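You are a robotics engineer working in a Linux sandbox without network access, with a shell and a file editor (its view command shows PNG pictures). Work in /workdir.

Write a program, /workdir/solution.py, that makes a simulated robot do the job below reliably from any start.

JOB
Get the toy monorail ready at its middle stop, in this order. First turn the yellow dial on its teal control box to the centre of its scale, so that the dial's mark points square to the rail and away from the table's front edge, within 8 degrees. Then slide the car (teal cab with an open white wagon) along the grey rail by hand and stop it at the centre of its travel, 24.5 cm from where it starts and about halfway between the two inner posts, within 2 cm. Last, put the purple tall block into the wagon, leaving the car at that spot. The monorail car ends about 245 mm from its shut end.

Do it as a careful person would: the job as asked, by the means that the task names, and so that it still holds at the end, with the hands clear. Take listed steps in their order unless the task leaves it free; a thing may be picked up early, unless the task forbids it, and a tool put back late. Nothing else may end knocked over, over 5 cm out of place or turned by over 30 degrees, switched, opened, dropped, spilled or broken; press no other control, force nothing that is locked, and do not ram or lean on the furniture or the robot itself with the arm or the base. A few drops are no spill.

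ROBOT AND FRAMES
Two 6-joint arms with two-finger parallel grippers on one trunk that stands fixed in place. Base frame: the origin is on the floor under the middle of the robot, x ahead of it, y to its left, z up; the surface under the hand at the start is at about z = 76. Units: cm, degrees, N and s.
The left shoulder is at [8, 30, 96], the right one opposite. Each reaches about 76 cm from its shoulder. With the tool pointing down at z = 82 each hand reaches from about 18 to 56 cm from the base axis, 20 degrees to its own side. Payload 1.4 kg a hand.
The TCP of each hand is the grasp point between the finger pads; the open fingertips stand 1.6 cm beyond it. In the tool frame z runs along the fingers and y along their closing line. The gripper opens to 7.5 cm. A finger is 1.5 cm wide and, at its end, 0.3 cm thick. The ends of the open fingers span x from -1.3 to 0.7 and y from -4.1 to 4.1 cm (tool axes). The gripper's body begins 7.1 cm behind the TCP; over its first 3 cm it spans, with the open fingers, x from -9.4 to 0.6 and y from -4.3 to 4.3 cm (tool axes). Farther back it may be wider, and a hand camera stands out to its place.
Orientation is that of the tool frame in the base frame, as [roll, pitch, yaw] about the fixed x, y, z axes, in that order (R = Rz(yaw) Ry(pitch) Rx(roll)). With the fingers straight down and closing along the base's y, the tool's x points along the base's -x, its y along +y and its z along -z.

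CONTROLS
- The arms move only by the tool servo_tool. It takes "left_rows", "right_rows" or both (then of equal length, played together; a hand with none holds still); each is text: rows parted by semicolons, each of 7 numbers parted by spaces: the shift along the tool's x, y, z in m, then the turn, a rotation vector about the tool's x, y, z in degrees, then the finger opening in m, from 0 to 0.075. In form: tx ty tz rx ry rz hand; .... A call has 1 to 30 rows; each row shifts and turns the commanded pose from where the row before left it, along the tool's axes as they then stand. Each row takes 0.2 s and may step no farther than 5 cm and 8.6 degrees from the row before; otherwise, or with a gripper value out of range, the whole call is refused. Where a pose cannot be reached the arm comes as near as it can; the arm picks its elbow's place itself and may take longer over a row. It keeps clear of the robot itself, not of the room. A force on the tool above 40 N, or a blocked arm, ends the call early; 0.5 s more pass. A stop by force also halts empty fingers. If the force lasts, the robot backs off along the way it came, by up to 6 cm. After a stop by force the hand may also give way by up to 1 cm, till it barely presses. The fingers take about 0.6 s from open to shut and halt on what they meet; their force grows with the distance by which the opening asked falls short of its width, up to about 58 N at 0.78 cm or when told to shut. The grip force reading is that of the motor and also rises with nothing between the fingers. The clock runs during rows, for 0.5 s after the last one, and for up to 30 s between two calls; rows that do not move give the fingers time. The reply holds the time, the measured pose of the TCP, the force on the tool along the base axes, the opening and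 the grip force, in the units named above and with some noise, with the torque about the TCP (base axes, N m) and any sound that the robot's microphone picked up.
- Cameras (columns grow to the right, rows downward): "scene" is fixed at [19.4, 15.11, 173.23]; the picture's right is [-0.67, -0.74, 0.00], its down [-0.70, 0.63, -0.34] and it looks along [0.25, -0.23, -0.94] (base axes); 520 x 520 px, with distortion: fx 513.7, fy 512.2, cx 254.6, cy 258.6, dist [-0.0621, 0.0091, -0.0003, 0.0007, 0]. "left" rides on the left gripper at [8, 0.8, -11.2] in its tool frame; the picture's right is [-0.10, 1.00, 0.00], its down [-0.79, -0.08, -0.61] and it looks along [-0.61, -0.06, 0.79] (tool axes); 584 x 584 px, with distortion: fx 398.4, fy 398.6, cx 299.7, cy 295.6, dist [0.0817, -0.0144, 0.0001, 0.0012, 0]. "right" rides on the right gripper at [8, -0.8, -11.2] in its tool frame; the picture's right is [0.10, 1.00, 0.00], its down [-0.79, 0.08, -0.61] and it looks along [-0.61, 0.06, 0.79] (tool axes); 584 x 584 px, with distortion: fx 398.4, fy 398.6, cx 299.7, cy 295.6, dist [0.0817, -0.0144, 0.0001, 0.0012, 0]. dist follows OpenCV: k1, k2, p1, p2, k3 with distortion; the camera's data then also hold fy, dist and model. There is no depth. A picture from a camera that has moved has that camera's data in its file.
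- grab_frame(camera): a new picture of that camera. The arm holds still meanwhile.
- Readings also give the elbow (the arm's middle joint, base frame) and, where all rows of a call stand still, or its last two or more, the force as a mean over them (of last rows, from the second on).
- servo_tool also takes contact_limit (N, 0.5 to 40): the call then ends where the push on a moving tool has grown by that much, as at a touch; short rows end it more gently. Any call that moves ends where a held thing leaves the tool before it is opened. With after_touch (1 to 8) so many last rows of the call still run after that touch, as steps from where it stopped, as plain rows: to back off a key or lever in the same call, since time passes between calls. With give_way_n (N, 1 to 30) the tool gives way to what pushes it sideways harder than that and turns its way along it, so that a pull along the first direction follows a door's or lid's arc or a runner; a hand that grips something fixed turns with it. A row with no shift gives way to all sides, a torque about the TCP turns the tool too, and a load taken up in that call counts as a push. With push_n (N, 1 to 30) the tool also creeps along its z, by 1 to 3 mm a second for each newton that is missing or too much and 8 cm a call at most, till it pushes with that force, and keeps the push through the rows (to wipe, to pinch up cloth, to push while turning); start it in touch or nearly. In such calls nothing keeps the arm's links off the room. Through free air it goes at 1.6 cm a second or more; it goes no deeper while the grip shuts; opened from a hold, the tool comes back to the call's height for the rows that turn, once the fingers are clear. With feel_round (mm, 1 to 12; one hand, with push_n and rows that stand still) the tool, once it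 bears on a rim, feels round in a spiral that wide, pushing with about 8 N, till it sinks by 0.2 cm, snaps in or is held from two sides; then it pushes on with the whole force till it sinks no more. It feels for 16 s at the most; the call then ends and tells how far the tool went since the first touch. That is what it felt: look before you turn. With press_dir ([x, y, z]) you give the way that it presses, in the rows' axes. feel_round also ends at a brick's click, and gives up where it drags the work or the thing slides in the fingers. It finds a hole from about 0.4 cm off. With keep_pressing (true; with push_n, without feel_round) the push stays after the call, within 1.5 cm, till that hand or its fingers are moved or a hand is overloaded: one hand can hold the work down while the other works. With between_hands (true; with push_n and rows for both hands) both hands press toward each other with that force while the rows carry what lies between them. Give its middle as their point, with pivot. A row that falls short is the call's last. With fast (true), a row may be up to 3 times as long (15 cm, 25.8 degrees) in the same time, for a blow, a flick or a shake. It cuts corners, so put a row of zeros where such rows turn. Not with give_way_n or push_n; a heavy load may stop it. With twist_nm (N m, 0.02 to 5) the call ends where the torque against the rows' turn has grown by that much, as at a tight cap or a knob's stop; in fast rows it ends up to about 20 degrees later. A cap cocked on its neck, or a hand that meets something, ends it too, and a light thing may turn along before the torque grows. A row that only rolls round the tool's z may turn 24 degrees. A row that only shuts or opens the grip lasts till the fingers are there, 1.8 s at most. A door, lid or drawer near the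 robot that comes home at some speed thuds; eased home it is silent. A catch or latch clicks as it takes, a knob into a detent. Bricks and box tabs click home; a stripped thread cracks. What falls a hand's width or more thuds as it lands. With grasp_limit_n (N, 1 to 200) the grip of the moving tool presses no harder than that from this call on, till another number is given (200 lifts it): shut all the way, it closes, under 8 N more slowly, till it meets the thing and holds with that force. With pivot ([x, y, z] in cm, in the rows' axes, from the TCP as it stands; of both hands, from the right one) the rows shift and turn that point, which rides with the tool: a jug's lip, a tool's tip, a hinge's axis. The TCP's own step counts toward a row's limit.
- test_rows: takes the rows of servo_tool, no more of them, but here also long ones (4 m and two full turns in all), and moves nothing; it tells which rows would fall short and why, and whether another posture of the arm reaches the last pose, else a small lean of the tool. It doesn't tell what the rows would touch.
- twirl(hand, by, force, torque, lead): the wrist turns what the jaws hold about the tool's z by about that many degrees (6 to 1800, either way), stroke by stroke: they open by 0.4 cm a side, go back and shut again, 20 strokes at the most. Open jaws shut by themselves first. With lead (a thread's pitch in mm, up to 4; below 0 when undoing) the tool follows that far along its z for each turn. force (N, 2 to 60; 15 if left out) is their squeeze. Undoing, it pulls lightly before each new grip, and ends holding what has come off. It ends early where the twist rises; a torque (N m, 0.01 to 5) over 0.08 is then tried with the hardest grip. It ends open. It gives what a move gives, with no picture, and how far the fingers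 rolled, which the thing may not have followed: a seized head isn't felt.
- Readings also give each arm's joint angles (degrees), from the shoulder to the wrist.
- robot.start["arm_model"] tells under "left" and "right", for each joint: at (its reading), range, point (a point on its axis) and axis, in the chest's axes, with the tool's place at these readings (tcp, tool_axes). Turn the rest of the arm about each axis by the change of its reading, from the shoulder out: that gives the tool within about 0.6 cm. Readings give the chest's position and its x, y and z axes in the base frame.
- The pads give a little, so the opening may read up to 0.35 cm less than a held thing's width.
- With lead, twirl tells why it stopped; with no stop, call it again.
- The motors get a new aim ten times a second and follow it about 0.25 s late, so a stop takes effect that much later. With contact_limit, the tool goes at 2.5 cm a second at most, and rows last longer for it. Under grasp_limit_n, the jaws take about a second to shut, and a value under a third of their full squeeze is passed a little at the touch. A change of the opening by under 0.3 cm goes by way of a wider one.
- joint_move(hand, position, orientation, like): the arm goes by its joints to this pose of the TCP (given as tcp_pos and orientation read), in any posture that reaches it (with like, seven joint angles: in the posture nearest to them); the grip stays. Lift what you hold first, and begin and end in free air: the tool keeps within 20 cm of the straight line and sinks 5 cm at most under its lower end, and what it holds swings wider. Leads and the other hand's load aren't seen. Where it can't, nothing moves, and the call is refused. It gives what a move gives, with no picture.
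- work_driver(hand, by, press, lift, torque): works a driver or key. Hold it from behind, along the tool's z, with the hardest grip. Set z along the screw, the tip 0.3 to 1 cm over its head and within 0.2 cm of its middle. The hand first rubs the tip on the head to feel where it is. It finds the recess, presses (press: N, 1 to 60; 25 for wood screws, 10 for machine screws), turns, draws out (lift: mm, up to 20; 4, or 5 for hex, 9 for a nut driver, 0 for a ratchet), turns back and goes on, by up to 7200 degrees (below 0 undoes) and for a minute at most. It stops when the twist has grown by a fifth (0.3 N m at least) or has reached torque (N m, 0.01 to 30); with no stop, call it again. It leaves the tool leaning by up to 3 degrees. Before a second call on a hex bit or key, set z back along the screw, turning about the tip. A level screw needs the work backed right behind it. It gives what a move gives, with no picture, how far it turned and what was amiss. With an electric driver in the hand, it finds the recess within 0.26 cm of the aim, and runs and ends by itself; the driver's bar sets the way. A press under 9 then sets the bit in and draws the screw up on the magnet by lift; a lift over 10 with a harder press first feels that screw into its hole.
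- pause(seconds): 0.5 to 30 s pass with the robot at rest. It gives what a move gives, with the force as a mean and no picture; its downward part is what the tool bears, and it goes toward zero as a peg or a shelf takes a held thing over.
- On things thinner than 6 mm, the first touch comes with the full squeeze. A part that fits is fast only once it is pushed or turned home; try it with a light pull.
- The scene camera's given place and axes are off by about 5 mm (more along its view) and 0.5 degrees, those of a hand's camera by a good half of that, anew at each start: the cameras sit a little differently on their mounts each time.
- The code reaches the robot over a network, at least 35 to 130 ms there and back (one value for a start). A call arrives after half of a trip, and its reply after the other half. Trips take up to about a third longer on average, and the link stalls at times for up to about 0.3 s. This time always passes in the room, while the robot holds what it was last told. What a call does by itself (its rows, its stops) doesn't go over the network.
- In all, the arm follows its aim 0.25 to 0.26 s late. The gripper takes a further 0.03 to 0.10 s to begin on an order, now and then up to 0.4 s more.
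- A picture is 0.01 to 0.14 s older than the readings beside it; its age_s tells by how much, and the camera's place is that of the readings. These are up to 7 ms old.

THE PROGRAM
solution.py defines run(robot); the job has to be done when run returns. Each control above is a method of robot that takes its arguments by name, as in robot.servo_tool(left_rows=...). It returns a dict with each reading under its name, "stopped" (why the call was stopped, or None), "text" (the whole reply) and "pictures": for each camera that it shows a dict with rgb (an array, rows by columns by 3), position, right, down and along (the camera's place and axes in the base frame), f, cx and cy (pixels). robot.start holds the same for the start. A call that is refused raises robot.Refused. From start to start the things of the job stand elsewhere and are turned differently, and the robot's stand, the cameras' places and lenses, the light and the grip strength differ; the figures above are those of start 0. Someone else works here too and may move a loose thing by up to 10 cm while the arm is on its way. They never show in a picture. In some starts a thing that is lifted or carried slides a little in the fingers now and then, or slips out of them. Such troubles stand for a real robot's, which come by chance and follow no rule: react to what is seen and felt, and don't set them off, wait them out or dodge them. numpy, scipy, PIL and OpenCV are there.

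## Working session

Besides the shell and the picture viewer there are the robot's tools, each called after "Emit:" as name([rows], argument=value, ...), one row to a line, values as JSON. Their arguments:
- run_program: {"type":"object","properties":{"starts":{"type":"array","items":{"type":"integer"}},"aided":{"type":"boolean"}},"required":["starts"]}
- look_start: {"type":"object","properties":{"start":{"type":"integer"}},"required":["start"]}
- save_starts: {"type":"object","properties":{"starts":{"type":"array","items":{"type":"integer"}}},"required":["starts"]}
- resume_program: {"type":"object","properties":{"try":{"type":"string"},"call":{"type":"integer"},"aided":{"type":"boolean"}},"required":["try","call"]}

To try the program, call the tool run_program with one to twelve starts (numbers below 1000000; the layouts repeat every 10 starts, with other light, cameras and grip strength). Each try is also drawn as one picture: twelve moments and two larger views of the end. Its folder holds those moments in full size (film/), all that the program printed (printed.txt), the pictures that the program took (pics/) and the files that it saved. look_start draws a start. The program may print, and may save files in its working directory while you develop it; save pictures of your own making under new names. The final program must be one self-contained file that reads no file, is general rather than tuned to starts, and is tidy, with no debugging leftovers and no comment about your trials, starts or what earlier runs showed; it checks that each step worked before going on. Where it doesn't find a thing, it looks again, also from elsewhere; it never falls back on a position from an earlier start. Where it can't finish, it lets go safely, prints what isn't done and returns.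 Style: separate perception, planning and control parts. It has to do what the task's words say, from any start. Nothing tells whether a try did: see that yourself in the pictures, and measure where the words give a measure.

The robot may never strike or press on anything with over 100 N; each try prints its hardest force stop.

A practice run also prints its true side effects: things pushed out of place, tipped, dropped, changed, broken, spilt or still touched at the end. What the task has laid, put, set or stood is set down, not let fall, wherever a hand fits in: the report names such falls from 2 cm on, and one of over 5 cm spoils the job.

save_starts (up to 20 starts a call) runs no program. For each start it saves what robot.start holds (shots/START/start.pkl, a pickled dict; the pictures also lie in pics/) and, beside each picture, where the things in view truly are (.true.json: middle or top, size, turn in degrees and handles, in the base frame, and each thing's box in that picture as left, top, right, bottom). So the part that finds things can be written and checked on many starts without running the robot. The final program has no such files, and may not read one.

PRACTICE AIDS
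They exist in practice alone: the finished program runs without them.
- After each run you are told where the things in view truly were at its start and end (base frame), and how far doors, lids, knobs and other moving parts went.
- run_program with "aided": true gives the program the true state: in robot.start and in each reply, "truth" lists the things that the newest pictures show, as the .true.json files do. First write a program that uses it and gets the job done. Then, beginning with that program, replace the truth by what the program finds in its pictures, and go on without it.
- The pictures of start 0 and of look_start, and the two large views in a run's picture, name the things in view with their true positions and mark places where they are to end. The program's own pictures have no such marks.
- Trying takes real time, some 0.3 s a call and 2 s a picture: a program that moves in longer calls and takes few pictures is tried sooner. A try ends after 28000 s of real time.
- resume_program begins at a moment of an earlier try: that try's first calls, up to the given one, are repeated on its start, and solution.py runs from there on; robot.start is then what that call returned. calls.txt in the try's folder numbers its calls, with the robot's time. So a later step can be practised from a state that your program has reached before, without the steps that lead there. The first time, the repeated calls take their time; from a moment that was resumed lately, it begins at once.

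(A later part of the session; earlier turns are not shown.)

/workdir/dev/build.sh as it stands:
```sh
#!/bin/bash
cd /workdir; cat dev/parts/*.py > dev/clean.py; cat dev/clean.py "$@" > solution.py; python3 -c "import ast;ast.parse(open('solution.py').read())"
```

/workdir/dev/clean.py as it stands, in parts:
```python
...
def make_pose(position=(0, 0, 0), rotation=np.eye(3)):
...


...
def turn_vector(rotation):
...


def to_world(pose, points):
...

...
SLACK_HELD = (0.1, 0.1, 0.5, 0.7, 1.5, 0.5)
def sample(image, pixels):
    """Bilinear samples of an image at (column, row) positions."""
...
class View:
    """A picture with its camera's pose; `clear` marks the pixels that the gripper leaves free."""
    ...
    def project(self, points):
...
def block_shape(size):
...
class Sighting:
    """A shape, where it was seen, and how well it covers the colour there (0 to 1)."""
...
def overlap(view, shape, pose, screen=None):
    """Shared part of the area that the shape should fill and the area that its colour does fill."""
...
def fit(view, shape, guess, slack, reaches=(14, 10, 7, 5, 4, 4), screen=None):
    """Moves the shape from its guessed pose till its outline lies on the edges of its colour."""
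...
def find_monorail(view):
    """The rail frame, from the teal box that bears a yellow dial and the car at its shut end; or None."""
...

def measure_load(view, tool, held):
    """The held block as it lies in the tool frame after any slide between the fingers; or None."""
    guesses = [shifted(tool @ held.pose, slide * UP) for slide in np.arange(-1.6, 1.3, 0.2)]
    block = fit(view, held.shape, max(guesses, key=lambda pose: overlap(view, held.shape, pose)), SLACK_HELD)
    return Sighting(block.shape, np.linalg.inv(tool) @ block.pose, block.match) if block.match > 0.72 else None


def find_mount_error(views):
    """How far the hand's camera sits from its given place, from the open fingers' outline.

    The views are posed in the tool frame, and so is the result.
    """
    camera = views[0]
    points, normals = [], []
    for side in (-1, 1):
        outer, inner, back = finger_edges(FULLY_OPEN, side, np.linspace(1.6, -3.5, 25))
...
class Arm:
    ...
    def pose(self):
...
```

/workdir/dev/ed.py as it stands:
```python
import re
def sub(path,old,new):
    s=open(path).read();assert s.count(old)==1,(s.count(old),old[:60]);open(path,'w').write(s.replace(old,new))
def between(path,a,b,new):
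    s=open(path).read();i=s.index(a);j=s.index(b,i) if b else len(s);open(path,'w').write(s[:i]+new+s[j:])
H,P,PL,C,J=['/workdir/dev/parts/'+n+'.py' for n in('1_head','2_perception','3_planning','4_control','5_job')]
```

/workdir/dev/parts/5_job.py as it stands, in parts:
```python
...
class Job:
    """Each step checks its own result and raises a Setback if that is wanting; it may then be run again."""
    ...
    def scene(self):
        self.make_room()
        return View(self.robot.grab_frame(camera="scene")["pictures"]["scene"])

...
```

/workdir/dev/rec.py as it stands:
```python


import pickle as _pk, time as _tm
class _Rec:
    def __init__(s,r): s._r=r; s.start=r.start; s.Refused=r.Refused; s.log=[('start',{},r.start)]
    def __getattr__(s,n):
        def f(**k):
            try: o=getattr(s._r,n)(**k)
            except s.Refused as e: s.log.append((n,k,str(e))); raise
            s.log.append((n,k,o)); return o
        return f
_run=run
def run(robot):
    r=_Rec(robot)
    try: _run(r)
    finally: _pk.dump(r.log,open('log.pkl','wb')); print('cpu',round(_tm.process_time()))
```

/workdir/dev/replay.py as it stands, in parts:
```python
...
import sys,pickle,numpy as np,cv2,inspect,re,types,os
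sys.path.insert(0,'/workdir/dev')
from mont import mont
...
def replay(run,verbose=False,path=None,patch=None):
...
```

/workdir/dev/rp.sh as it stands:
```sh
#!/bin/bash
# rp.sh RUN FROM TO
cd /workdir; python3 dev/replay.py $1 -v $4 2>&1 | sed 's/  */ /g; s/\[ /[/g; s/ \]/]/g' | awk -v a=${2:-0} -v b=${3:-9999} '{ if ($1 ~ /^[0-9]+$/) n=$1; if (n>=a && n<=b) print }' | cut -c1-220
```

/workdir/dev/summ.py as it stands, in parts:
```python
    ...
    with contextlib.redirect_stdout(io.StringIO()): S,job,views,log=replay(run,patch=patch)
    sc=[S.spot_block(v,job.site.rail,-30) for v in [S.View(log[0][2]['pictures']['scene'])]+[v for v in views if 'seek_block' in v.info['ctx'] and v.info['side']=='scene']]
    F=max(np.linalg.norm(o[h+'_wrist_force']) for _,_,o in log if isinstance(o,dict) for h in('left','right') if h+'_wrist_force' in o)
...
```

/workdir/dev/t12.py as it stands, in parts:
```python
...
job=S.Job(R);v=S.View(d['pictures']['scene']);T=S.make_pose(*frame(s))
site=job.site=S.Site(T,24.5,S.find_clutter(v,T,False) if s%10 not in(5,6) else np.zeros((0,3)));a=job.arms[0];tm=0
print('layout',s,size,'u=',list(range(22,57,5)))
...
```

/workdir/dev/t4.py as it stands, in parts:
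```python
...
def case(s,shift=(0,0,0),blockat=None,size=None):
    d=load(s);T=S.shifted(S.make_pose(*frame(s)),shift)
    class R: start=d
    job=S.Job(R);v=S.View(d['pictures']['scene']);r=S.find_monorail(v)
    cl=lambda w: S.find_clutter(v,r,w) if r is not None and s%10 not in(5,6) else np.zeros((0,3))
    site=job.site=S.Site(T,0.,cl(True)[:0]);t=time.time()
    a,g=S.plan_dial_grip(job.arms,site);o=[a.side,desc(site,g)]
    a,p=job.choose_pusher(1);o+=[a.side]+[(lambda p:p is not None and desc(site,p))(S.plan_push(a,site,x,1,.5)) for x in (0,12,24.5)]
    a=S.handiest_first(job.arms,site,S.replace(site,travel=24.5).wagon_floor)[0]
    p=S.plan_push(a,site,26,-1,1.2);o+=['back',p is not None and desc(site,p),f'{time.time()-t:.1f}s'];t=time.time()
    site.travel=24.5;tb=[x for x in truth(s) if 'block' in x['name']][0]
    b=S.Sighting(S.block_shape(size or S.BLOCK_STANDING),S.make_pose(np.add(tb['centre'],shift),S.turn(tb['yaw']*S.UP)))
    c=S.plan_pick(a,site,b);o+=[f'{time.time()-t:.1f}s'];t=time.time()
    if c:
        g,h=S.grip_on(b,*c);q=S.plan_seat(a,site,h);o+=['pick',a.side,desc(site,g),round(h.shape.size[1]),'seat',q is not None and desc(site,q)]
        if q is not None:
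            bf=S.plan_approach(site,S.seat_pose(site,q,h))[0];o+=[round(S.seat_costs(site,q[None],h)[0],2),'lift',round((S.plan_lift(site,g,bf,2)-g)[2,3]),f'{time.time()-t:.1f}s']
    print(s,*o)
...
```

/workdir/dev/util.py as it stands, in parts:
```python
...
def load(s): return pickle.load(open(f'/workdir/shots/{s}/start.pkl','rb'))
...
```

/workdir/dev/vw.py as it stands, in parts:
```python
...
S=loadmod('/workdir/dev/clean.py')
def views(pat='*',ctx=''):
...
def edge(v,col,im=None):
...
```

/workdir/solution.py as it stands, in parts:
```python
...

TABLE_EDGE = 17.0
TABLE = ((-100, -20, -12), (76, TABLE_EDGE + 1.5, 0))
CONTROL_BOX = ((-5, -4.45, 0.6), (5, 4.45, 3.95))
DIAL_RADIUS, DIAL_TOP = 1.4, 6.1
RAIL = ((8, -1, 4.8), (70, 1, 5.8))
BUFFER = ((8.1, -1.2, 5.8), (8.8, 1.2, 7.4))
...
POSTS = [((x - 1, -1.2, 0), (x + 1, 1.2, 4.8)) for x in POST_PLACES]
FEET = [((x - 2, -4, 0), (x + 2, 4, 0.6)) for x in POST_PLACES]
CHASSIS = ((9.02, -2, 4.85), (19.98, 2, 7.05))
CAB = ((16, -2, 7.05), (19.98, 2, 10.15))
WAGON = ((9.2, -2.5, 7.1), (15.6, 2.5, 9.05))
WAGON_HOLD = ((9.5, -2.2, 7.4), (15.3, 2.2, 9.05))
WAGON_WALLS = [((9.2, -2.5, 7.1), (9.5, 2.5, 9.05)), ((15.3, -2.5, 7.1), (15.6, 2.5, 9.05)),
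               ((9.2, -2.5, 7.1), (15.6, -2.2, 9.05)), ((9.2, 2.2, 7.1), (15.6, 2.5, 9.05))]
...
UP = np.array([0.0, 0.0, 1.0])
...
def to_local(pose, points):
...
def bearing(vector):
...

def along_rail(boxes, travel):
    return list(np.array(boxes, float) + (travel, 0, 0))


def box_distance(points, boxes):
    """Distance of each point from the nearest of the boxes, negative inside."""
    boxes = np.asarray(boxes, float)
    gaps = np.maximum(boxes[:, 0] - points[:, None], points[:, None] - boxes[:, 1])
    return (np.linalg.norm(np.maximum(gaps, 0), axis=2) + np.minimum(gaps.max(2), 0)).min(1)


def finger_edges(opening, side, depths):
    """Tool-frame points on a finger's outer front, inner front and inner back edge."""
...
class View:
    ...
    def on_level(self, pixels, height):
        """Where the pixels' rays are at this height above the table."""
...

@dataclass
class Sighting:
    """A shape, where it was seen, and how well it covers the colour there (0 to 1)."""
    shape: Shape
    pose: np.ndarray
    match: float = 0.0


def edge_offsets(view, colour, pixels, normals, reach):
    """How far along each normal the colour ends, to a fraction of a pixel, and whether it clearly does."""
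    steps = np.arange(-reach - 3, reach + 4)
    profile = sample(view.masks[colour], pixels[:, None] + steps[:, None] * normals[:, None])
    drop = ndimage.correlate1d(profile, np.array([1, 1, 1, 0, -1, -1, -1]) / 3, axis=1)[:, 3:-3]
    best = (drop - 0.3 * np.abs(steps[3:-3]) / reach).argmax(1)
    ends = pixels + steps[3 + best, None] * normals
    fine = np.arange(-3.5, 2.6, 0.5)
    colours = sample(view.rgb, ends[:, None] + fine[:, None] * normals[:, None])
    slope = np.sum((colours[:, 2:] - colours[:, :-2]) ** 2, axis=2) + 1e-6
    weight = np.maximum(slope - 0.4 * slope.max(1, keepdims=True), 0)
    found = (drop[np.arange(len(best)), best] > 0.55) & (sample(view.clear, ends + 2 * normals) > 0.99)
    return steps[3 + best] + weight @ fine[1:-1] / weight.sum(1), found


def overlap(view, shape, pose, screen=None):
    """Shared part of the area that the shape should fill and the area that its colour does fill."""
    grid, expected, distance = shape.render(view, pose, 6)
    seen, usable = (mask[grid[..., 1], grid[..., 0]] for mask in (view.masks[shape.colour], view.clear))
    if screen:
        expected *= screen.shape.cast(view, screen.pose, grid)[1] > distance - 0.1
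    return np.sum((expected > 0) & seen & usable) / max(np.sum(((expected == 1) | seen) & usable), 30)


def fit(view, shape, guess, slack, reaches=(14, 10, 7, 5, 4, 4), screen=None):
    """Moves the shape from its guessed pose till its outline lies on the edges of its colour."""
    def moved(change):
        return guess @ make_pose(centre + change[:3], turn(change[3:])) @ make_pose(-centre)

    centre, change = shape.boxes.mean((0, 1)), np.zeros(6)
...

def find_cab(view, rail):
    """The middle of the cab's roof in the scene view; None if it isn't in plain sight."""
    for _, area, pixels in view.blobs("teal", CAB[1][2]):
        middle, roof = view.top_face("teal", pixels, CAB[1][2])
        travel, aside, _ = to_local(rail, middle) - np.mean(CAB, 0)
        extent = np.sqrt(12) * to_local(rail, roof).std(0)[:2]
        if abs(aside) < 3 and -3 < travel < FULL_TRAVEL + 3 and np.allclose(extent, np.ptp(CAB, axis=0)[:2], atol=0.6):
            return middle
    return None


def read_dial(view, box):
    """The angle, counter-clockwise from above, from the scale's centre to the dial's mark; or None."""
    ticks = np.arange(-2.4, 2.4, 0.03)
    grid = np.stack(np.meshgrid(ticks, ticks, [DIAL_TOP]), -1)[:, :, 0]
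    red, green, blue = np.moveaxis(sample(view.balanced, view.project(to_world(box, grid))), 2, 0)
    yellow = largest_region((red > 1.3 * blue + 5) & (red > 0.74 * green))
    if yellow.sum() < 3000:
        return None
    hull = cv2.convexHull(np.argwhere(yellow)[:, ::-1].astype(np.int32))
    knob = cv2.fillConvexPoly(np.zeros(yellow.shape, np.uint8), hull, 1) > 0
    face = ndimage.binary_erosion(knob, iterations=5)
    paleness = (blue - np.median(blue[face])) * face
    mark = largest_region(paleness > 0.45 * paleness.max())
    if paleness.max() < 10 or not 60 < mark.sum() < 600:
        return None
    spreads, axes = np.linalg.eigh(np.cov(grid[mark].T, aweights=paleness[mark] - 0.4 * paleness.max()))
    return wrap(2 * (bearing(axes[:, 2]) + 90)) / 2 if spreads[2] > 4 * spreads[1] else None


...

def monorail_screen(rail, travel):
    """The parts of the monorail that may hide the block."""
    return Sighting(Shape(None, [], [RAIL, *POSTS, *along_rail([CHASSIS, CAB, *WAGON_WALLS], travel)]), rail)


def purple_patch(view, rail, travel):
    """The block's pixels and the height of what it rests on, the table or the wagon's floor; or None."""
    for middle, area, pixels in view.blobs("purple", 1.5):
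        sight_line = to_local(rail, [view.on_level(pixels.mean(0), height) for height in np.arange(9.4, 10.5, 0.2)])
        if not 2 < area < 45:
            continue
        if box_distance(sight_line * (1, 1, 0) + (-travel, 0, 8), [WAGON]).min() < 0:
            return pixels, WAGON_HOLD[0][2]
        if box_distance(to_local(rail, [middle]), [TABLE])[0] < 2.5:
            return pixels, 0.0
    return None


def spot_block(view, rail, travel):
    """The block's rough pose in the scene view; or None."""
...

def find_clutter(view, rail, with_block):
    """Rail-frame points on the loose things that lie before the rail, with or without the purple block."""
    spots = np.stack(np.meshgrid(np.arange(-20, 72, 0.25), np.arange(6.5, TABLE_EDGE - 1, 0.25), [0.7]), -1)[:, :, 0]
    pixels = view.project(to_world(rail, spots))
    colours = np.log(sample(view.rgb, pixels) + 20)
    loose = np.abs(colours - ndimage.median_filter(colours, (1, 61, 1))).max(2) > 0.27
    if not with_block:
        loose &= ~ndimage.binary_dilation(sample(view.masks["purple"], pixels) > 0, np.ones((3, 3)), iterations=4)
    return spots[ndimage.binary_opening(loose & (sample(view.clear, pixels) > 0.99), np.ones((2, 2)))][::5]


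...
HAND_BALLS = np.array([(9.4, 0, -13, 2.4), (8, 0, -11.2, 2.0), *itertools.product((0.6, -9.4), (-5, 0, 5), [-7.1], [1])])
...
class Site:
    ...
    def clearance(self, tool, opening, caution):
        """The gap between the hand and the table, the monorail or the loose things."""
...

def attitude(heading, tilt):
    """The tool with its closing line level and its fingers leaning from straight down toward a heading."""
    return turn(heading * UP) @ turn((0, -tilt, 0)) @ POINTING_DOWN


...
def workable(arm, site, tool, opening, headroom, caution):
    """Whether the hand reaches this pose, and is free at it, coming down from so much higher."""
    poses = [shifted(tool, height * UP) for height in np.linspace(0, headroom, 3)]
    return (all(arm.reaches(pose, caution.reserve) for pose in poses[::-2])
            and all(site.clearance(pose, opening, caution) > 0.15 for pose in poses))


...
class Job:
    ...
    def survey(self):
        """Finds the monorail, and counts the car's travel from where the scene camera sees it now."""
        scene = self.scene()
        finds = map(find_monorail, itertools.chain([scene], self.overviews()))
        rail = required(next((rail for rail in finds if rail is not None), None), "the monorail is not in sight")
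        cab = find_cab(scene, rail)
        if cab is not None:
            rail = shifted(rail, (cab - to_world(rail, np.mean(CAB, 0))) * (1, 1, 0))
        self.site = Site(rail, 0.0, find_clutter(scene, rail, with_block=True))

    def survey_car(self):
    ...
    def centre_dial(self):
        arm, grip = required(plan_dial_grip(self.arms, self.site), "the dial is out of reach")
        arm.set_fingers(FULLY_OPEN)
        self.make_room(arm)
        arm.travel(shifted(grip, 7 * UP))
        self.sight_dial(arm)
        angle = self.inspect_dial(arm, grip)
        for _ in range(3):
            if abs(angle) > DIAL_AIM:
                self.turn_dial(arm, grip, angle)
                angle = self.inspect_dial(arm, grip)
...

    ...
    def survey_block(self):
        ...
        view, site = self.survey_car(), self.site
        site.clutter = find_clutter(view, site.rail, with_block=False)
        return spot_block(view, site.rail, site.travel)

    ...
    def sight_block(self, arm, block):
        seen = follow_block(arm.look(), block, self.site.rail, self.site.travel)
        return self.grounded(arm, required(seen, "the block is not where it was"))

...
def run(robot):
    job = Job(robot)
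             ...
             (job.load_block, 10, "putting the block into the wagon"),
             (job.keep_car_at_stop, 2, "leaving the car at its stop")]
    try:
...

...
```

Emit:
run_program(starts=[21,26], aided=true)

```text
start 21: the program ran to its end; ended at 337 s after 250 calls; force stops 0; side effects: none; picture: runs/013_start21/film.png
truly, at the start (base frame, cm): monorail speed dial middle [40.3, -26.2, 81.4], turned to -40.0 degrees (shut -60.0, open 60.0); monorail car middle [51.1, -15.3, 83.1], slid to 0.0 (shut 0.0, open 49.0); 30 mm tall block middle [59.4, 5.9, 77.5], turned 173.0 degrees; monorail wagon top [49.1, -17.4, 83.4], turned -135.0 degrees; 40 mm tall block middle [54.5, -26.2, 77.5], turned -155.0 degrees; 30 mm tall block middle [24.8, -41.8, 77.5], turned -121.0 degrees; 40 mm tall block middle [36.5, -9.3, 77.5], turned 108.0 degrees; 27 mm gear middle [18.4, -32.5, 76.4], turned 135.0 degrees; 30 mm tall block middle [22.0, -47.4, 77.5], turned -129.0 degrees; 50 mm tall block middle [41.2, -4.8, 77.5], turned 152.0 degrees; model lift crank middle [66.0, -37.2, 82.2], turned to -0.0 degrees (shut 0.0, open 360.0); monorail cord middle [61.1, -48.5, 77.7]; 28 mm wheel middle [52.0, 4.3, 76.7], turned -122.0 degrees; test table second drawer middle [55.7, -14.7, 66.0], slid to 0.0 (shut 0.0, open 33.0); 40 mm axle middle [47.2, 1.6, 76.3], turned -16.0 degrees; 30 mm tall block middle [16.3, -50.3, 77.5], turned -137.0 degrees
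truly, at the end (base frame, cm): monorail speed dial middle [40.3, -26.2, 81.4], turned to -0.0 degrees (shut -60.0, open 60.0); monorail car middle [68.2, 1.7, 83.1], slid to 24.09 (shut 0.0, open 49.0); 30 mm tall block middle [66.0, -0.4, 84.9], turned 136.0 degrees; monorail wagon top [66.1, -0.4, 83.4], turned -135.0 degrees; 30 mm tall block middle [16.3, -50.3, 77.5], turned -137.0 degrees; 30 mm tall block middle [13.5, -55.9, 77.5], turned -145.0 degrees; 30 mm tall block middle [22.0, -47.4, 77.5], turned -129.0 degrees; 30 mm tall block middle [24.8, -41.8, 77.5], turned -121.0 degrees; colour sorter sort button middle [30.2, -63.4, 79.6], slid to -0.0 (shut 0.0, open 0.3); 27 mm gear middle [18.4, -32.5, 76.4], turned 135.0 degrees; colour sorter switch middle [37.4, -55.0, 80.4], turned to -0.0 degrees (shut 0.0, open 50.0); colour sorter fork middle [43.7, -69.1, 84.5], slid to 0.0 (shut -8.0, open 8.0)
truly, parts that move: monorail speed dial turns from -60 (shut) to 60 (open) degrees: -40 at the start, -40.1 to -0 on the way, -0 at the end; monorail car slides from 0 (shut) to 490 (open) mm: 0 at the start, 0 to 243.5 on the way, 240.9 at the end; model lift crank turns from 0 (shut) to 360 (open) degrees: -0 at the start, -0 to -0 on the way, -0 at the end; test table second drawer slides from 0 (shut) to 330 (open) mm: 0 at the start, 0 to 0 on the way, 0 at the end; colour sorter fork slides from -80 (shut) to 80 (open) mm: 0 at the start, 0 to 0 on the way, 0 at the end; colour sorter sort button slides from 0 (shut) to 3 (open) mm: -0 at the start, -0 to -0 on the way, -0 at the end; colour sorter switch turns from 0 (shut) to 50 (open) degrees: -0 at the start, -0 to -0 on the way, -0 at the end; air tipper vent button slides from 0 (shut) to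 3 (open) mm: -0 at the start, -0 to -0 on the way, -0 at the end
The dial stands 0.1 degrees from the centre of its scale.
The car stands 24.2 cm from its shut end.
place_block: stopped in row 2 (left hand): the arm was blocked; the commanded pose is now the measured one
load_block, attempt 1: stopped in row 2 (left hand): the arm was blocked; the commanded pose is now the measured one
load_block, attempt 2: the block is not in sight from above
The block is in the wagon, and the car 24.0 cm from its shut end.
The job is done.
cpu 15

start 26: the program ran to its end; ended at 146 s after 114 calls; force stops 0; side effects: none; picture: runs/013_start26/film.png
truly, at the start (base frame, cm): monorail speed dial middle [47.0, 10.0, 81.4], turned to -40.0 degrees (shut -60.0, open 60.0); monorail car middle [47.0, 25.3, 83.1], slid to 0.0 (shut 0.0, open 49.0); 30 mm tall block middle [36.9, 53.3, 77.5], turned 44.0 degrees; monorail wagon top [47.0, 22.4, 83.4], turned -90.0 degrees; 50 mm tall block middle [35.4, 27.7, 77.5], turned -163.0 degrees; 47 mm gear middle [36.0, -30.0, 76.4], turned -180.0 degrees; 40 mm tall block middle [35.3, 21.2, 77.5], turned 153.0 degrees; 40 mm axle middle [35.2, 36.4, 76.3], turned 29.0 degrees; 30 mm tall block middle [52.0, -28.1, 77.5], turned -100.0 degrees; 30 mm tall block middle [50.0, -22.1, 77.5], turned -92.0 degrees; 30 mm building block middle [36.0, -18.1, 76.8], turned -180.0 degrees; 28 mm wheel middle [36.6, 41.7, 76.7], turned -77.0 degrees; 30 mm tall block middle [52.0, -16.1, 77.5], turned -84.0 degrees; 27 mm gear middle [36.0, -10.0, 76.4], turned -180.0 degrees; 40 mm tall block middle [60.0, 21.9, 77.5], turned -110.0 degrees; test table second drawer middle [49.8, 29.0, 66.0], slid to 0.0 (shut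 0.0, open 33.0)
truly, at the end (base frame, cm): monorail speed dial middle [47.0, 10.0, 81.4], turned to -0.5 degrees (shut -60.0, open 60.0); monorail car middle [47.0, 49.1, 83.1], slid to 23.83 (shut 0.0, open 49.0); 30 mm tall block middle [47.6, 46.4, 84.9], turned 130.0 degrees; monorail wagon top [47.0, 46.2, 83.4], turned -90.0 degrees; 28 mm wheel middle [36.6, 41.7, 76.7], turned -77.0 degrees; 40 mm axle middle [35.2, 36.4, 76.3], turned 29.0 degrees; 50 mm tall block middle [35.4, 27.7, 77.5], turned -163.0 degrees; dynamo lamp crank middle [41.5, -63.7, 81.8], turned to 0.0 degrees (shut 0.0, open 360.0); 44 mm wheel middle [35.5, 71.8, 76.7], turned 106.0 degrees; 40 mm tall block middle [35.3, 21.2, 77.5], turned 153.0 degrees
truly, parts that move: monorail speed dial turns from -60 (shut) to 60 (open) degrees: -40 at the start, -40 to -0.5 on the way, -0.5 at the end; monorail car slides from 0 (shut) to 490 (open) mm: 0 at the start, 0 to 238.4 on the way, 238.3 at the end; test table second drawer slides from 0 (shut) to 330 (open) mm: 0 at the start, 0 to 0 on the way, 0 at the end; test table third drawer slides from 0 (shut) to 330 (open) mm: 0 at the start, 0 to 0 on the way, 0 at the end; colour sorter sort button slides from 0 (shut) to 3 (open) mm: -0 at the start, -0 to -0 on the way, -0 at the end; model lift crank turns from 0 (shut) to 360 (open) degrees: -0 at the start, -0 to -0 on the way, -0 at the end; colour sorter switch turns from 0 (shut) to 50 (open) degrees: -0 at the start, -0 to -0 on the way, -0 at the end; model lift cage slides from 0 (shut) to 280 (open) mm: -0 at the start, -0 to -0 on the way, -0 at the end
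The dial stands 0.7 degrees from the centre of its scale.
The car stands 23.6 cm from its shut end.
load_block, attempt 1: the block is not in sight from above
The block is in the wagon, and the car 23.7 cm from its shut end.
The job is done.
cpu 8
```

```bash
cd /workdir; cat > dev/t13.py <<'EOF'
import sys,io,contextlib,glob;sys.path.insert(0,'/workdir/dev')
from replay import *
os.makedirs('dev/loads',exist_ok=True)
for run in sys.argv[1:]:
    f='dev/loads/'+run[5:]+'.pkl'
    if os.path.exists(f): continue
    out=[];rec={}
    def patch(S):
        ml=S.measure_load
        def g(view,tool,held):
            out.append((view.info['i'],view.pose,np.packbits(view.clear),tool,rec['h'].shape.size,rec['h'].pose));return ml(view,tool,held)
        S.measure_load=g
        pb=S.Job.pick_block
        def h(self,arm,block): pb(self,arm,block);rec['h']=self.held
        S.Job.pick_block=h
    with contextlib.redirect_stdout(io.StringIO()): S,job,views,log=replay(run,patch=patch)
    pickle.dump([(log[o[0]][2]['pictures']['left'],)+o for o in out],open(f,'wb'))
EOF
(python3 dev/t13.py runs/009* runs/011* runs/013* & python3 dev/t13.py runs/010*; wait); cat > dev/t14.py <<'EOF'
import sys;sys.path.insert(0,'/workdir/dev')
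from vw import *
def loads(pat='*'):
    for f in sorted(glob.glob(f'dev/loads/{pat}.pkl')):
        L=[]
        for pic,i,cam,clear,tool,size,hp in pickle.load(open(f,'rb')):
            v=S.View(pic);v.pose=cam;v.clear=np.unpackbits(clear)[:v.clear.size].reshape(v.clear.shape)>0
            L.append((i,v,tool,S.Sighting(S.block_shape(size),hp)))
        yield f[10:-4],L
def free(v,tool,held,slack):
    g=[tool@held.pose@S.make_pose((x,0,z)) for x in(-1.5,-.75,0,.75,1.5) for z in np.arange(-1.6,1.7,.2)]
    return S.fit(v,held.shape,max(g,key=lambda p:S.overlap(v,held.shape,p)),slack)
if __name__=='__main__':
  for n,L in loads():
    o=[]
    for i,v,tool,held in L[:2]:
        a=S.measure_load(v,tool,held);b=free(v,tool,held,(1,.15,1,.7,1.5,.5));D=np.linalg.inv(tool@held.pose)@b.pose
        o.append(f"{a and round(a.match,2)} | {D[:3,3]} p{S.turn_vector(D[:3,:3])[1]:.0f} {b.match:.2f}")
    print(n,round(held.shape.size[1]),*o,sep='   ')
EOF
python3 dev/t14.py; dev/rp.sh runs/013_start21 0 300 | grep -B1 blocked | cut -c1-150 | head -8
```

```text
009_start1   2   0.88 | [-0.82 -0.   -0.04] p0 0.93   0.86 | [-0.81 -0.01 -0.02] p0 0.92
009_start2   3   0.9 | [0.46 0.11 0.1 ] p-2 0.89   0.89 | [0.47 0.12 0.11] p-2 0.88
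009_start7   3   0.94 | [ 0.02  0.03 -0.24] p0 0.94   0.92 | [ 0.06 -0.03 -0.24] p0 0.92
009_start8   3   0.91 | [ 0.01 -0.05 -0.  ] p1 0.91   0.91 | [-0.04 -0.03 -0.04] p1 0.92
010_start10   3   0.93 | [-0.    0.01  0.02] p-0 0.93   0.92 | [0.02 0.02 0.02] p-0 0.92
010_start11   2   0.92 | [-0.13  0.08  0.  ] p0 0.92   0.91 | [-0.2   0.05  0.02] p0 0.92
010_start12   3   0.93 | [-0.05  0.04  0.13] p-1 0.93   0.92 | [ 0.15  0.04 -0.21] p-2 0.92
010_start13   2   0.88 | [-0.43  0.05  0.09] p1 0.88   0.89 | [ 0.22  0.03 -0.19] p3 0.88
010_start14   3   0.93 | [ 0.06 -0.    0.27] p0 0.93   0.93 | [-0.04  0.01  0.26] p0 0.93
010_start15   3   0.93 | [-0.18  0.    0.07] p0 0.94   0.94 | [-0.11 -0.    0.09] p0 0.95
010_start16   2   0.9 | [-0.02  0.02  0.4 ] p1 0.90   0.92 | [-0.04 -0.01  0.43] p0 0.92
010_start17   3   0.93 | [ 0.24 -0.02  0.01] p2 0.93   0.93 | [ 0.25 -0.04  0.01] p2 0.92
010_start18   3   0.93 | [ 0.16 -0.03  0.25] p-0 0.93   0.93 | [ 0.09 -0.03  0.25] p-0 0.93
011_start4   3   0.91 | [-0.01 -0.04 -0.31] p-0 0.91   0.91 | [-0.06 -0.06 -0.28] p-0 0.90
011_start6   3   0.91 | [-0.16  0.07  0.01] p1 0.92   0.91 | [-0.16  0.05 -0.  ] p1 0.92
011_start8   3   0.88 | [-0.09  0.05 -0.06] p-0 0.88   0.88 | [-0.05  0.1  -0.07] p-0 0.88
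013_start21   2   0.76 | [-1.99  0.    0.02] p-0 0.93   0.77 | [-1.98  0.    0.01] p-0 0.93
013_start26   2   0.79 | [-1.76 -0.02  0.25] p0 0.95   0.77 | [-1.8   0.02  0.27] p0 0.93
145 200.3 l lock>place_block>lower>settle>move p[36.72 0.18 11.17] e[0.19 -0.39 0.6] F[2 -6 5] w1.91 
147 203.1 l lock>place_block>lower>settle>move p[36.75 -0.2 11.81] e[0.22 -0.78 1.94] F[1 -1 1] w1.91 stopped in row 2 (left hand): the arm was blocke
148 204.7 l e_block>lower>settle>move>_take_in p[36.69 -0.03 11.59] e[-0.06 0.18 -0.22] F[0 -2 0] w1.91 
place_block: stopped in row 2 (left hand): the arm was blocked; the commanded pose is now the measured one
--
173 231.3 l lock>place_block>lower>settle>move p[36.54 0.21 11.12] e[0.03 -0.37 1.35] F[3 -5 7] w1.91 
175 234.0 l lock>place_block>lower>settle>move p[36.62 -0.09 11.65] e[0.11 -0.67 1.88] F[0 -2 0] w1.91 stopped in row 2 (left hand): the arm was block
176 235.6 l e_block>lower>settle>move>_take_in p[36.59 0.03 11.49] e[-0.03 0.12 -0.16] F[1 -1 -1] w1.91 bash:  4281 Killed                     python3 dev/t13.py runs/010*
```

```bash
cd /workdir; python3 - <<'EOF'
import sys;sys.path.insert(0,'dev')
from ed import *
between(P,'def measure_load','def find_mount_error','''def measure_load(view, tool, held):
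    """The held block as it lies in the tool frame after any slide between the fingers; or None."""
    rated = []
    for ahead in (-1.6, -0.8, 0, 0.8, 1.6):
        guesses = [tool @ held.pose @ make_pose((ahead, 0, up)) for up in np.arange(-1.6, 1.3, 0.2)]
        block = fit(view, held.shape, max(guesses, key=lambda pose: overlap(view, held.shape, pose)), SLACK_HELD)
        rated.append((block.match - 0.04 * abs(ahead), block))
    block = max(rated, key=lambda pair: pair[0])[1]
    return replace(block, pose=np.linalg.inv(tool) @ block.pose) if block.match > 0.8 else None


''')
EOF
dev/build.sh dev/rec.py; cat > dev/t15.py <<'EOF'
import sys,time;sys.path.insert(0,'/workdir/dev')
from t14 import *
for n,L in loads():
    o=[];h=None
    for i,v,tool,held in L[:3]:
        t=time.time();a=S.measure_load(v,tool,h or held);h=a or h
        o.append(a and f"{(np.linalg.inv(held.pose)@a.pose)[:3,3]} {a.match:.2f}")
    print(n,round(held.shape.size[1]),*o,f'{time.time()-t:.1f}s')
EOF
cat > dev/t16.py <<'EOF'
import sys;sys.path.insert(0,'/workdir/dev')
from t4 import *
q=.5**.5
for s,u0,v0 in((1,-10,47),(3,-15,42)):
  for u,v in[(-25,42),(-25,47),(-10,52),(-15,52),(-20,52),(-30,42),(-5,47),(-5,42),(-15,37)]:
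    du,dv=u0-u,v0-v;print(u,v,end=': ')
    try: case(s,(q*(du-dv),q*(du+dv),0))
    except Exception as e: print(repr(e))
EOF
python3 dev/t15.py | sed 's/  */ /g' > /tmp/a & python3 dev/t16.py | sed 's/ [0-9.]*s\b//g'; wait; cat /tmp/a
```

```text
-25 42: 1 right (0,15) left (0,40) (0,46) (10,58) back (40,55) pick left (38,60) 2 seat (20,60) -0.34 lift 4
-25 47: 1 right (0,15) left (0,49) (0,58) (10,73) back False pick left (38,60) 2 seat (20,75) 0.17 lift 4
-10 52: 1 right (0,15) left (0,61) (0,61) (0,70) back False pick left (38,60) 2 seat (5,70) -0.18 lift 4
-15 52: 1 right (0,15) left (0,61) (0,64) (0,76) back False pick left (38,60) 2 seat (15,75) 0.12 lift 4
-20 52: 1 right (0,15) left (0,61) (0,67) (20,76) back False pick left (38,60) 2 seat (20,80) 0.31 lift 4
-30 42: 1 right (45,20) left (0,40) (0,52) (10,67) back False pick left (38,60) 2 seat (50,70) 0.01 lift 4
-5 47: 1 right (0,15) left (0,52) (0,49) (0,52) back (0,52) pick left (38,55) 2 seat (0,55) -0.64 lift 3
-5 42: 1 right (0,15) left (0,40) (0,37) (0,40) back (0,40) pick left (-52,40) 3 seat (5,40) -0.86 lift 3
-15 37: 1 right (0,15) left (0,28) (0,28) (0,37) back (0,40) pick left (38,40) 2 seat (0,40) -0.68 lift 3
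-25 42: 3 right (0,15) left (0,40) (0,46) (10,58) back (40,55) pick left (48,70) 2 seat (0,70) -0.59 lift 3
-25 47: 3 right (0,15) left (0,49) (0,58) (10,73) back False pick left (48,70) 2 seat (20,75) -0.13 lift 3
-10 52: 3 right (0,15) left (0,61) (0,61) (0,70) back False pick left (48,70) 2 seat (5,70) -0.5 lift 3
-15 52: 3 right (0,15) left (0,61) (0,64) (0,76) back False pick left (48,70) 2 seat (5,75) -0.32 lift 3
-20 52: 3 right (0,15) left (0,61) (0,67) (20,76) back False pick left (48,70) 2 seat (20,80) 0.04 lift 3
-30 42: 3 right (45,20) left (0,40) (0,52) (10,67) back False pick left (48,70) 2 seat (20,70) -0.31 lift 3
-5 47: 3 right (0,15) left (0,52) (0,49) (0,52) back (0,52) pick left (-42,55) 3 seat (0,55) -0.82 lift 3
-5 42: 3 right (0,15) left (0,40) (0,37) (0,40) back (0,40) pick left (-42,40) 3 seat (5,40) -0.86 lift 3
-15 37: 3 right (0,15) left (0,28) (0,28) (0,37) back (0,40) pick left (48,40) 2 seat (0,40) -0.68 lift 3
009_start1 2 [-0.8 -0. -0.04] 0.93 [-0.81 -0.01 -0.03] 0.92 [-0.81 -0.02 -0.02] 0.93 0.4s
009_start2 3 [0.06 0.08 0.03] 0.90 [0.11 0.1 0.06] 0.89 [0.06 0.1 0.26] 0.83 0.5s
009_start7 3 [-0.03 0.03 -0.21] 0.94 [-0.02 -0.03 -0.23] 0.92 [-0.03 -0.01 -0.22] 0.94 0.5s
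009_start8 3 [ 0. -0.05 0. ] 0.91 [-0. -0.03 -0.05] 0.91 [-0.07 0.01 -0.03] 0.94 0.6s
010_start10 3 [0. 0.01 0.02] 0.93 [0.01 0.02 0.03] 0.92 [ 0.05 0.03 -0.03] 0.92 0.5s
010_start11 2 [-0.01 0.07 0. ] 0.92 [-0.05 0.05 0.02] 0.91 [-0.08 0.07 0.03] 0.91 0.4s
010_start12 3 [-0.02 0.04 0.14] 0.93 [ 0.01 0.06 -0.23] 0.93 None 0.5s
010_start13 2 [ 0.04 0.02 -0.18] 0.88 [ 0.02 0.02 -0.15] 0.90 [-0.01 0.03 -0.14] 0.91 0.4s
010_start14 3 [ 0.01 -0. 0.26] 0.93 [0.01 0.01 0.26] 0.93 [ 0.01 -0.01 0.26] 0.93 0.5s
010_start15 3 [-0.08 0. 0.01] 0.93 [-0.09 -0. 0.08] 0.95 [-0.12 -0. 0.05] 0.95 0.5s
010_start16 2 [-0.01 0.02 0.39] 0.90 [-0.03 -0.01 0.42] 0.92 [-0.05 0. 0.42] 0.92 0.3s
010_start17 3 [ 0.05 -0.01 0.02] 0.93 [ 0.07 -0.02 0.03] 0.93 [ 0.05 -0.06 -0. ] 0.93 0.5s
010_start18 3 [ 0.05 -0.02 0.26] 0.93 [ 0.05 -0.04 0.26] 0.92 [ 0.06 -0.01 0.29] 0.93 0.5s
011_start4 3 [-0.02 -0.04 -0.31] 0.91 [-0.04 -0.07 -0.28] 0.90 [-0.04 -0.03 -0.28] 0.90 0.5s
011_start6 3 [-0.06 0.07 -0.04] 0.91 [-0.11 0.05 -0.03] 0.92 [-0.18 0.04 0.02] 0.92 0.5s
011_start8 3 [-0.02 0.04 -0.07] 0.88 [-0.03 0.09 -0.07] 0.88 [-0.05 0.09 -0.08] 0.88 0.4s
013_start21 2 [-1.66 -0.02 -0.02] 0.92 [-1.73 -0.01 -0.02] 0.92 [-1.81 -0.03 0. ] 0.93 0.4s
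013_start26 2 [-1.68 -0.03 0.2 ] 0.94 [-1.73 0. 0.23] 0.93 [-1.79 -0.01 0.23] 0.94 0.2s
```

```bash
cd /workdir; dev/rp.sh runs/009_start1 85 108 | cut -d' ' -f1,4- | grep -v come_to | cut -c1-130;  python3 dev/pv.py 'pick_block|sight_load' runs/009_start1 runs/010_start11
```

```text
 purple [2.97 1.97 2.83] at [35.75 9.06 1.46] rot [0.2 0.3 126.9] match 0.92
 l load_block>pick_block>set_fingers p[33.48 16.71 15.05] e[0.01 0.08 -0.16] F[1 -1 0] w4.14 
 l load_block>pick_block>travel p[35.36 9.58 13.89] e[-0.07 0.02 -1.47] F[3 -9 -1] w4.14 
 l lock>pick_block>travel>settle>move p[35.47 9.22 8.37] e[0.23 0.07 1.57] F[0 -2 1] w4.14 
 l lock>pick_block>travel>settle>move p[35.35 9.64 6.57] e[-0.01 0.19 -0.2] F[0 1 2] w4.14 
 purple [2.97 1.97 2.83] at [36.3 9.29 1.37] rot [0.2 0.3 127.6] match 0.95
 l load_block>pick_block>settle>move p[35.6 9.93 4.11] e[-0.29 0.28 -0.36] F[-1 5 2] w4.14 
 l load_block>pick_block>settle>move p[36.01 9.78 4.4] e[0.07 -0.01 -0.08] F[-2 2 1] w4.14 
 purple [2.97 1.97 2.83] at [36.72 9.19 1.39] rot [0.1 0.2 130.7] match 0.93
 l block>pick_block>lower>settle>move p[36.42 9.5 4.24] e[0.09 -0.12 0.26] F[1 1 1] w4.14 
 l block>pick_block>lower>settle>move p[36.42 9.76 2.95] e[0.11 0.18 -0.02] F[-1 5 3] w4.14 
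100 block>pick_block>lower>settle>move p[36.37 9.86 2.08] e[0.06 0.24 -0.21] F[-1 6 2] w4.14 
101 block>pick_block>lower>settle>move p[36.48 9.5 2.51] e[0.14 -0.17 0.22] F[0 0 2] w4.14 
102 block>pick_block>pinch>set_fingers p[36.48 9.5 2.4] e[0. 0. -0.11] F[-1 3 3] w1.96 
103 load_block>place_block>move p[36.25 6.46 13.99] e[-0.38 -0.77 0.17] F[-3 6 1] w1.96 
105 [2.97 1.97 2.83] at [-10.12 46.42 -75.13] rot [-47. -112.8 -27.1] match 0.88
105 24.04 at [24.06 -0.29 0.11] rot [-1.4 -0. 0.1] match 0.91
106 load_block>place_block>settle>move p[36.68 0.61 12.8] e[0.2 0.15 -0.38] F[-4 10 0] w1.96 
108 [2.97 1.97 2.83] at [-10.05 46.43 -75.23] rot [-47.5 -112.9 -27.4] match 0.88
108 24.04 at [24.01 -0.27 0.04] rot [-0.3 -0.4 0.5] match 0.91
```

View /tmp/m.png

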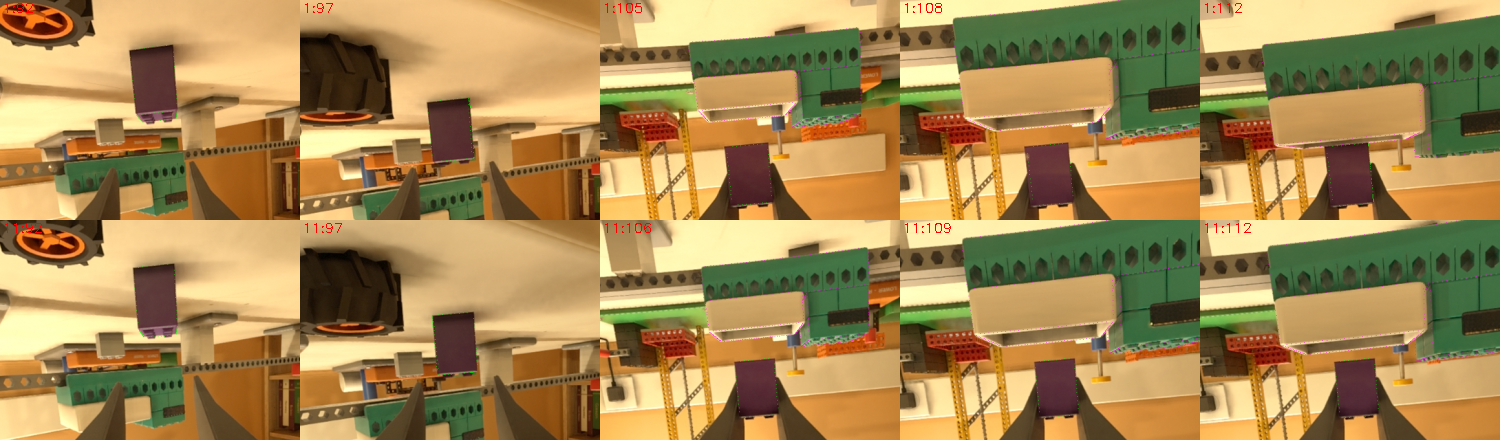

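```bash
cd /workdir; cat > /tmp/t.py <<'EOF'
import sys;sys.path.insert(0,'/workdir/dev')
from vw import *
from util import load,truth,frame
def edge_(view,rail):
    places=np.arange(8,40,.2)
    spots=np.stack(np.meshgrid(np.arange(0,50.),places,[0]),-1)[:,:,0]
    light=np.median(S.sample(view.rgb[...,2],view.project(S.to_world(rail,spots))),axis=1)
    L=np.log(light+15);drop=L[:-4]-L[4:]
    return places[2+np.argmax(drop>0.2)],places[2+np.argmax(drop)],places[np.argmax(light<0.6*light[0])],drop[:35].max(),drop[35:55].max(),light
E=[]
for s in range(0,60):
    if s%10 in(5,6): continue
    v=S.View(load(s)['pictures']['scene']);r=S.find_monorail(v);e=edge_(v,r);E.append(e[:5])
    if s<3: print(np.round(e[5][35:65]).astype(int))
print(np.percentile(E,[0,16,50,84,100],axis=0))
for d,v in views('*start*[56]','slide_car>survey_car'):
    e=edge_(v,d['rail']);print(d['name'],np.array(e[:5]),end=' ')
print(np.round(e[5][35:65]).astype(int))
EOF
python3 /tmp/t.py
```

```text
[80 80 80 80 80 80 80 80 80 63 29 12 13 15  9  3  4  5  5  4  4  5  8  7  6  6  5  5  4  4]
[81 81 81 81 80 80 80 79 62 27 11 13 15 16 11  1  1 18 37 33 32 33 37 32 20 11  4  3  4  5]
[92 92 92 91 91 91 92 91 72 34 13  7  7 10 12 13 15 16 17 19 17 19 20 21 20 20 20 20 19 19]
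[[16.   16.4  16.4   0.02  0.98]
 [16.2  16.6  16.6   0.02  1.14]
 [16.4  16.8  16.8   0.03  1.29]
 [16.6  17.   17.    0.04  1.43]
 [16.8  17.4  17.2   0.05  1.81]]
5:29 [16.4  16.8  17.    0.05  1.2 ] 5:56 [16.4  16.8  17.    0.05  1.21] 6:30 [16.6  17.   17.    0.05  1.32] 6:57 [16.6  17.   17.    0.05  1.32] 15:27 [16.8  17.2  17.2   0.04  0.82] 15:62 [16.6  17.2  17.2   0.06  0.8 ] 16:31 [16.4  32.   16.8   0.04  1.  ] 16:64 [16.4  32.   16.8   0.04  1.01] 6:50 [16.6  16.8  17.    0.07  1.24] 6:86 [16.6  16.8  17.    0.05  1.25] 6:105 [16.6  16.8  17.    0.06  1.25] 25:30 [17.   17.4  17.4   0.06  0.99] 25:64 [17.   17.4  17.4   0.08  1.  ] [73 72 73 73 72 72 72 72 72 72 71 69 42 19 17 18 19 18 18 17 17 17 16 16 17 17 18 18 18 17]
```

```bash
cd /workdir; cp -r dev/parts dev/parts_v2; python3 - <<'EOF'
import sys;sys.path.insert(0,'dev')
from ed import *
sub(H,'''TABLE_EDGE = 17.0
TABLE = ((-100, -20, -12), (76, TABLE_EDGE + 1.5, 0))
''','')
sub(P,'''def edge_offsets(''','''@dataclass
class Site:
    """The rail frame, the table edge's distance, the car's travel, and rail-frame points on loose things."""
    rail: np.ndarray
    table_edge: float
    travel: float = 0.0
    clutter: np.ndarray = None

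    @property
    def table(self):
        """The table top with its drawers, and a margin before its edge."""
        return (-100, -20, -12), (100, self.table_edge + 1.7, 0)

    @property
    def car(self):
        return self.rail @ make_pose((self.travel, 0, 0))

    @property
    def car_parts(self):
        return np.array([CHASSIS, CAB, *WAGON_WALLS]) + (self.travel, 0, 0)

    @property
    def wagon_floor(self):
        return to_world(self.car, (np.mean(WAGON_HOLD, 0)[0], 0, WAGON_HOLD[0][2]))

    @property
    def facing(self):
        """The bearing square to the rail and away from the table's front edge."""
        return bearing(-self.rail[:3, 1])

    def holds(self, block):
        """Whether the block stands or lies in the wagon."""
        along, aside, height = (block.pose[:3, 3] - self.wagon_floor) @ self.rail[:3, :3]
        return abs(along) < 2.3 and abs(aside) < 1.7 and abs(height - block.shape.size[2] / 2) < 1.1


def edge_offsets(''')
between(H,'def along_rail','def box_distance','')
sub(P,'''def find_cab(view, rail):''','''def find_table_edge(view, rail):
    """How far before the rail the pale table top ends in the scene view."""
    places = np.arange(8, 40, 0.2)
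    spots = level_grid(np.arange(50), places, 0)
    paleness = np.median(sample(view.rgb[..., 2], view.project(to_world(rail, spots))), axis=1)
    return min(places[paleness < 0.6 * paleness[0]], default=places[-1])


def find_cab(view, rail):''')
sub(H,'''def box_distance(''','''def level_grid(xs, ys, z):
    return np.stack(np.meshgrid(xs, ys, [z]), -1)[:, :, 0]


def box_distance(''')
sub(P,"grid = np.stack(np.meshgrid(ticks, ticks, [DIAL_TOP]), -1)[:, :, 0]","grid = level_grid(ticks, ticks, DIAL_TOP)")
sub(P,"np.stack(np.meshgrid(np.arange(-20, 72, 0.25), np.arange(6.5, TABLE_EDGE - 1, 0.25), [0.7]), -1)[:, :, 0]","level_grid(np.arange(-20, 72, 0.25), np.arange(6.5, site.table_edge - 1, 0.25), 0.7)")
sub(P,"def find_clutter(view, rail, with_block):","def find_clutter(view, site, with_block):")
sub(P,"    pixels = view.project(to_world(rail, spots))\n","    pixels = view.project(to_world(site.rail, spots))\n")
sub(P,"[RAIL, *POSTS, *along_rail([CHASSIS, CAB, *WAGON_WALLS], travel)]), rail)","[RAIL, *POSTS, *site.car_parts]), site.rail)")
s=open(P).read().replace('rail, travel)','site)');open(P,'w').write(s)
sub(P,'''        sight_line = to_local(rail, [view.on_level(pixels.mean(0), height) for height in np.arange(9.4, 10.5, 0.2)])
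        if not 2 < area < 45:
            continue
        if box_distance(sight_line * (1, 1, 0) + (-travel, 0, 8), [WAGON]).min() < 0:
            return pixels, WAGON_HOLD[0][2]
        if box_distance(to_local(rail, [middle]), [TABLE])[0] < 2.5:
''','''        if not 2 < area < 45:
            continue
        sight_line = [view.on_level(pixels.mean(0), WAGON[1][2] + above) for above in np.arange(0.35, 1.4, 0.2)]
        if box_distance(to_local(site.car, sight_line) - 1.5 * UP, [WAGON]).min() < 0:
            return pixels, WAGON_HOLD[0][2]
        if box_distance(to_local(site.rail, [middle]), [site.table])[0] < 2.5:
''')
between(PL,'@dataclass\nclass Site:','def attitude','''def clearance(site, tool, opening, caution):
    """The gap between the hand and the table, the monorail or the loose things."""
    fingers = np.vstack([edge for side in (-1, 1) for edge in finger_edges(opening, side, np.linspace(1.6, -7, 23))])
    balls = np.vstack([np.c_[fingers, np.zeros(len(fingers))], HAND_BALLS])
    solids = [site.table, CONTROL_BOX, RAIL, BUFFER, *POSTS, *FEET, *site.car_parts]
    solids += [((x - 0.4, y - 0.4, 0), (x + 0.4, y + 0.4, caution.clutter_height)) for x, y, _ in site.clutter]
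    return np.min(box_distance(to_local(site.rail, to_world(tool, balls[:, :3])), solids) - balls[:, 3])


''')
s=open(PL).read().replace('site.clearance(','clearance(site, ');open(PL,'w').write(s)
sub(J,"        self.site = Site(rail, 0.0, find_clutter(scene, rail, with_block=True))\n","        self.site = Site(rail, find_table_edge(scene, rail))\n        self.site.clutter = find_clutter(scene, self.site, with_block=True)\n")
sub(J,"find_clutter(view, site.rail, with_block=False)","find_clutter(view, site, with_block=False)")
s=open(J).read().replace('self.site.rail, self.site.travel)','self.site)').replace('site.rail, site.travel)','site)').replace('"leaving the car at its stop"','"checking the car\'s place with its load"');open(J,'w').write(s)
sub('dev/t4.py',"S.Site(T,0.,cl(True)[:0])","S.Site(T,16.8,0.,np.zeros((0,3)))")
sub('dev/t12.py',"S.Site(T,24.5,S.find_clutter(v,T,False)","S.Site(T,16.8,24.5,S.find_clutter(v,S.Site(T,16.8),False)")
sub('dev/summ.py',"S.spot_block(v,job.site.rail,-30)","S.spot_block(v,S.replace(job.site,travel=-30))")
EOF
dev/build.sh; python3 -m pyflakes solution.py; awk 'length>120' solution.py | wc -l; awk '{ if (length>m) m=length } END {print m}' solution.py; grep -n "TABLE\b\|along_rail\|TABLE_EDGE" solution.py; python3 dev/t4.py | sed 's/ [0-9.]*s\b//g' | head -10; awk 'length>120' solution.py
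```

```text
8
128
122:SLACK_ON_TABLE = (2, 2, 0.02, 0.05, 0.05, 10)
409:        for slack, reaches in ((SLACK_ON_TABLE, (8, 6, 4, 4)), (SLACK_FREE, (18, 14, 10, 7, 5, 4))):
0 right (0,15) left (0,37) (0,40) (0,49) back (0,49) pick left (73,50) 3 seat (5,50) -0.83 lift 3
1 right (0,15) left (0,49) (0,49) (0,55) back (0,55) pick left (38,60) 2 seat (0,60) -0.62 lift 4
2 right (0,15) left (0,49) (0,52) (0,67) back False pick left (44,70) 3 seat (5,70) -0.77 lift 3
3 right (0,15) left (0,37) (0,40) (0,49) back (0,49) pick left (-42,50) 3 seat (5,50) -0.83 lift 3
4 right (0,15) left (0,49) (0,49) (0,61) back (20,52) pick left (-33,65) 3 seat (0,65) -0.8 lift 3
5 left (0,15) left (0,25) (0,25) (0,25) back (0,25) pick left (-16,30) 3 seat (0,30) -0.9 lift 3
6 left (0,15) left (0,25) (0,25) (0,25) back (0,25) pick left (44,30) 2 seat (0,30) -0.71 lift 3
7 right (0,15) left (0,37) (0,43) (0,55) back (10,52) pick left (79,50) 3 seat (10,55) -0.71 lift 3
8 right (0,15) left (0,37) (0,40) (0,49) back (0,49) pick left (47,50) 3 seat (5,50) -0.83 lift 3
9 right (0,15) left (0,37) (0,40) (0,49) back (0,49) pick left (11,50) 3 seat (5,50) -0.83 lift 3
    table = (70 < red) & (red < 245) & (0.58 * red < green) & (green < red) & (np.abs(blue - 0.58 * green) < 0.16 * green)
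    vivid = ndimage.binary_opening(purple & (blue * red > 1.5 * green ** 2) & (blue > 1.25 * green) & (blue > 0.65 * red))
        return (np.isfinite(distance) & (box < self.painted)) * np.where(facing > GRAZING.get(self.colour, 0), 1, 0.5), distance
HAND_BALLS = np.array([(9.4, 0, -13, 2.4), (8, 0, -11.2, 2.0), *itertools.product((0.6, -9.4), (-5, 0, 5), [-7.1], [1])])
    stances = sorted(itertools.product(range(-90, 91, 15), range(5, 61, 5)), key=lambda s: abs(s[0]) / 3 + abs(s[1] - 15))
    stances = sorted(itertools.product(range(-60, 61, 10), range(10, 77, 3)), key=lambda s: abs(s[0]) / 3 + abs(s[1] - 25))
    lean, skew, tilt = np.degrees(np.arccos(np.clip([blocks[:, 2].max(1), np.abs(tools[:, 0, 1]), -tools[:, 2, 2]], 0, 1)))
            rows.append(" ".join(f"{v:.5f}" for v in (*step[:3, 3] / 100, *turn_vector(step[:3, :3]), self.opening / 100)))
python3.13: No module named pyflakes
```

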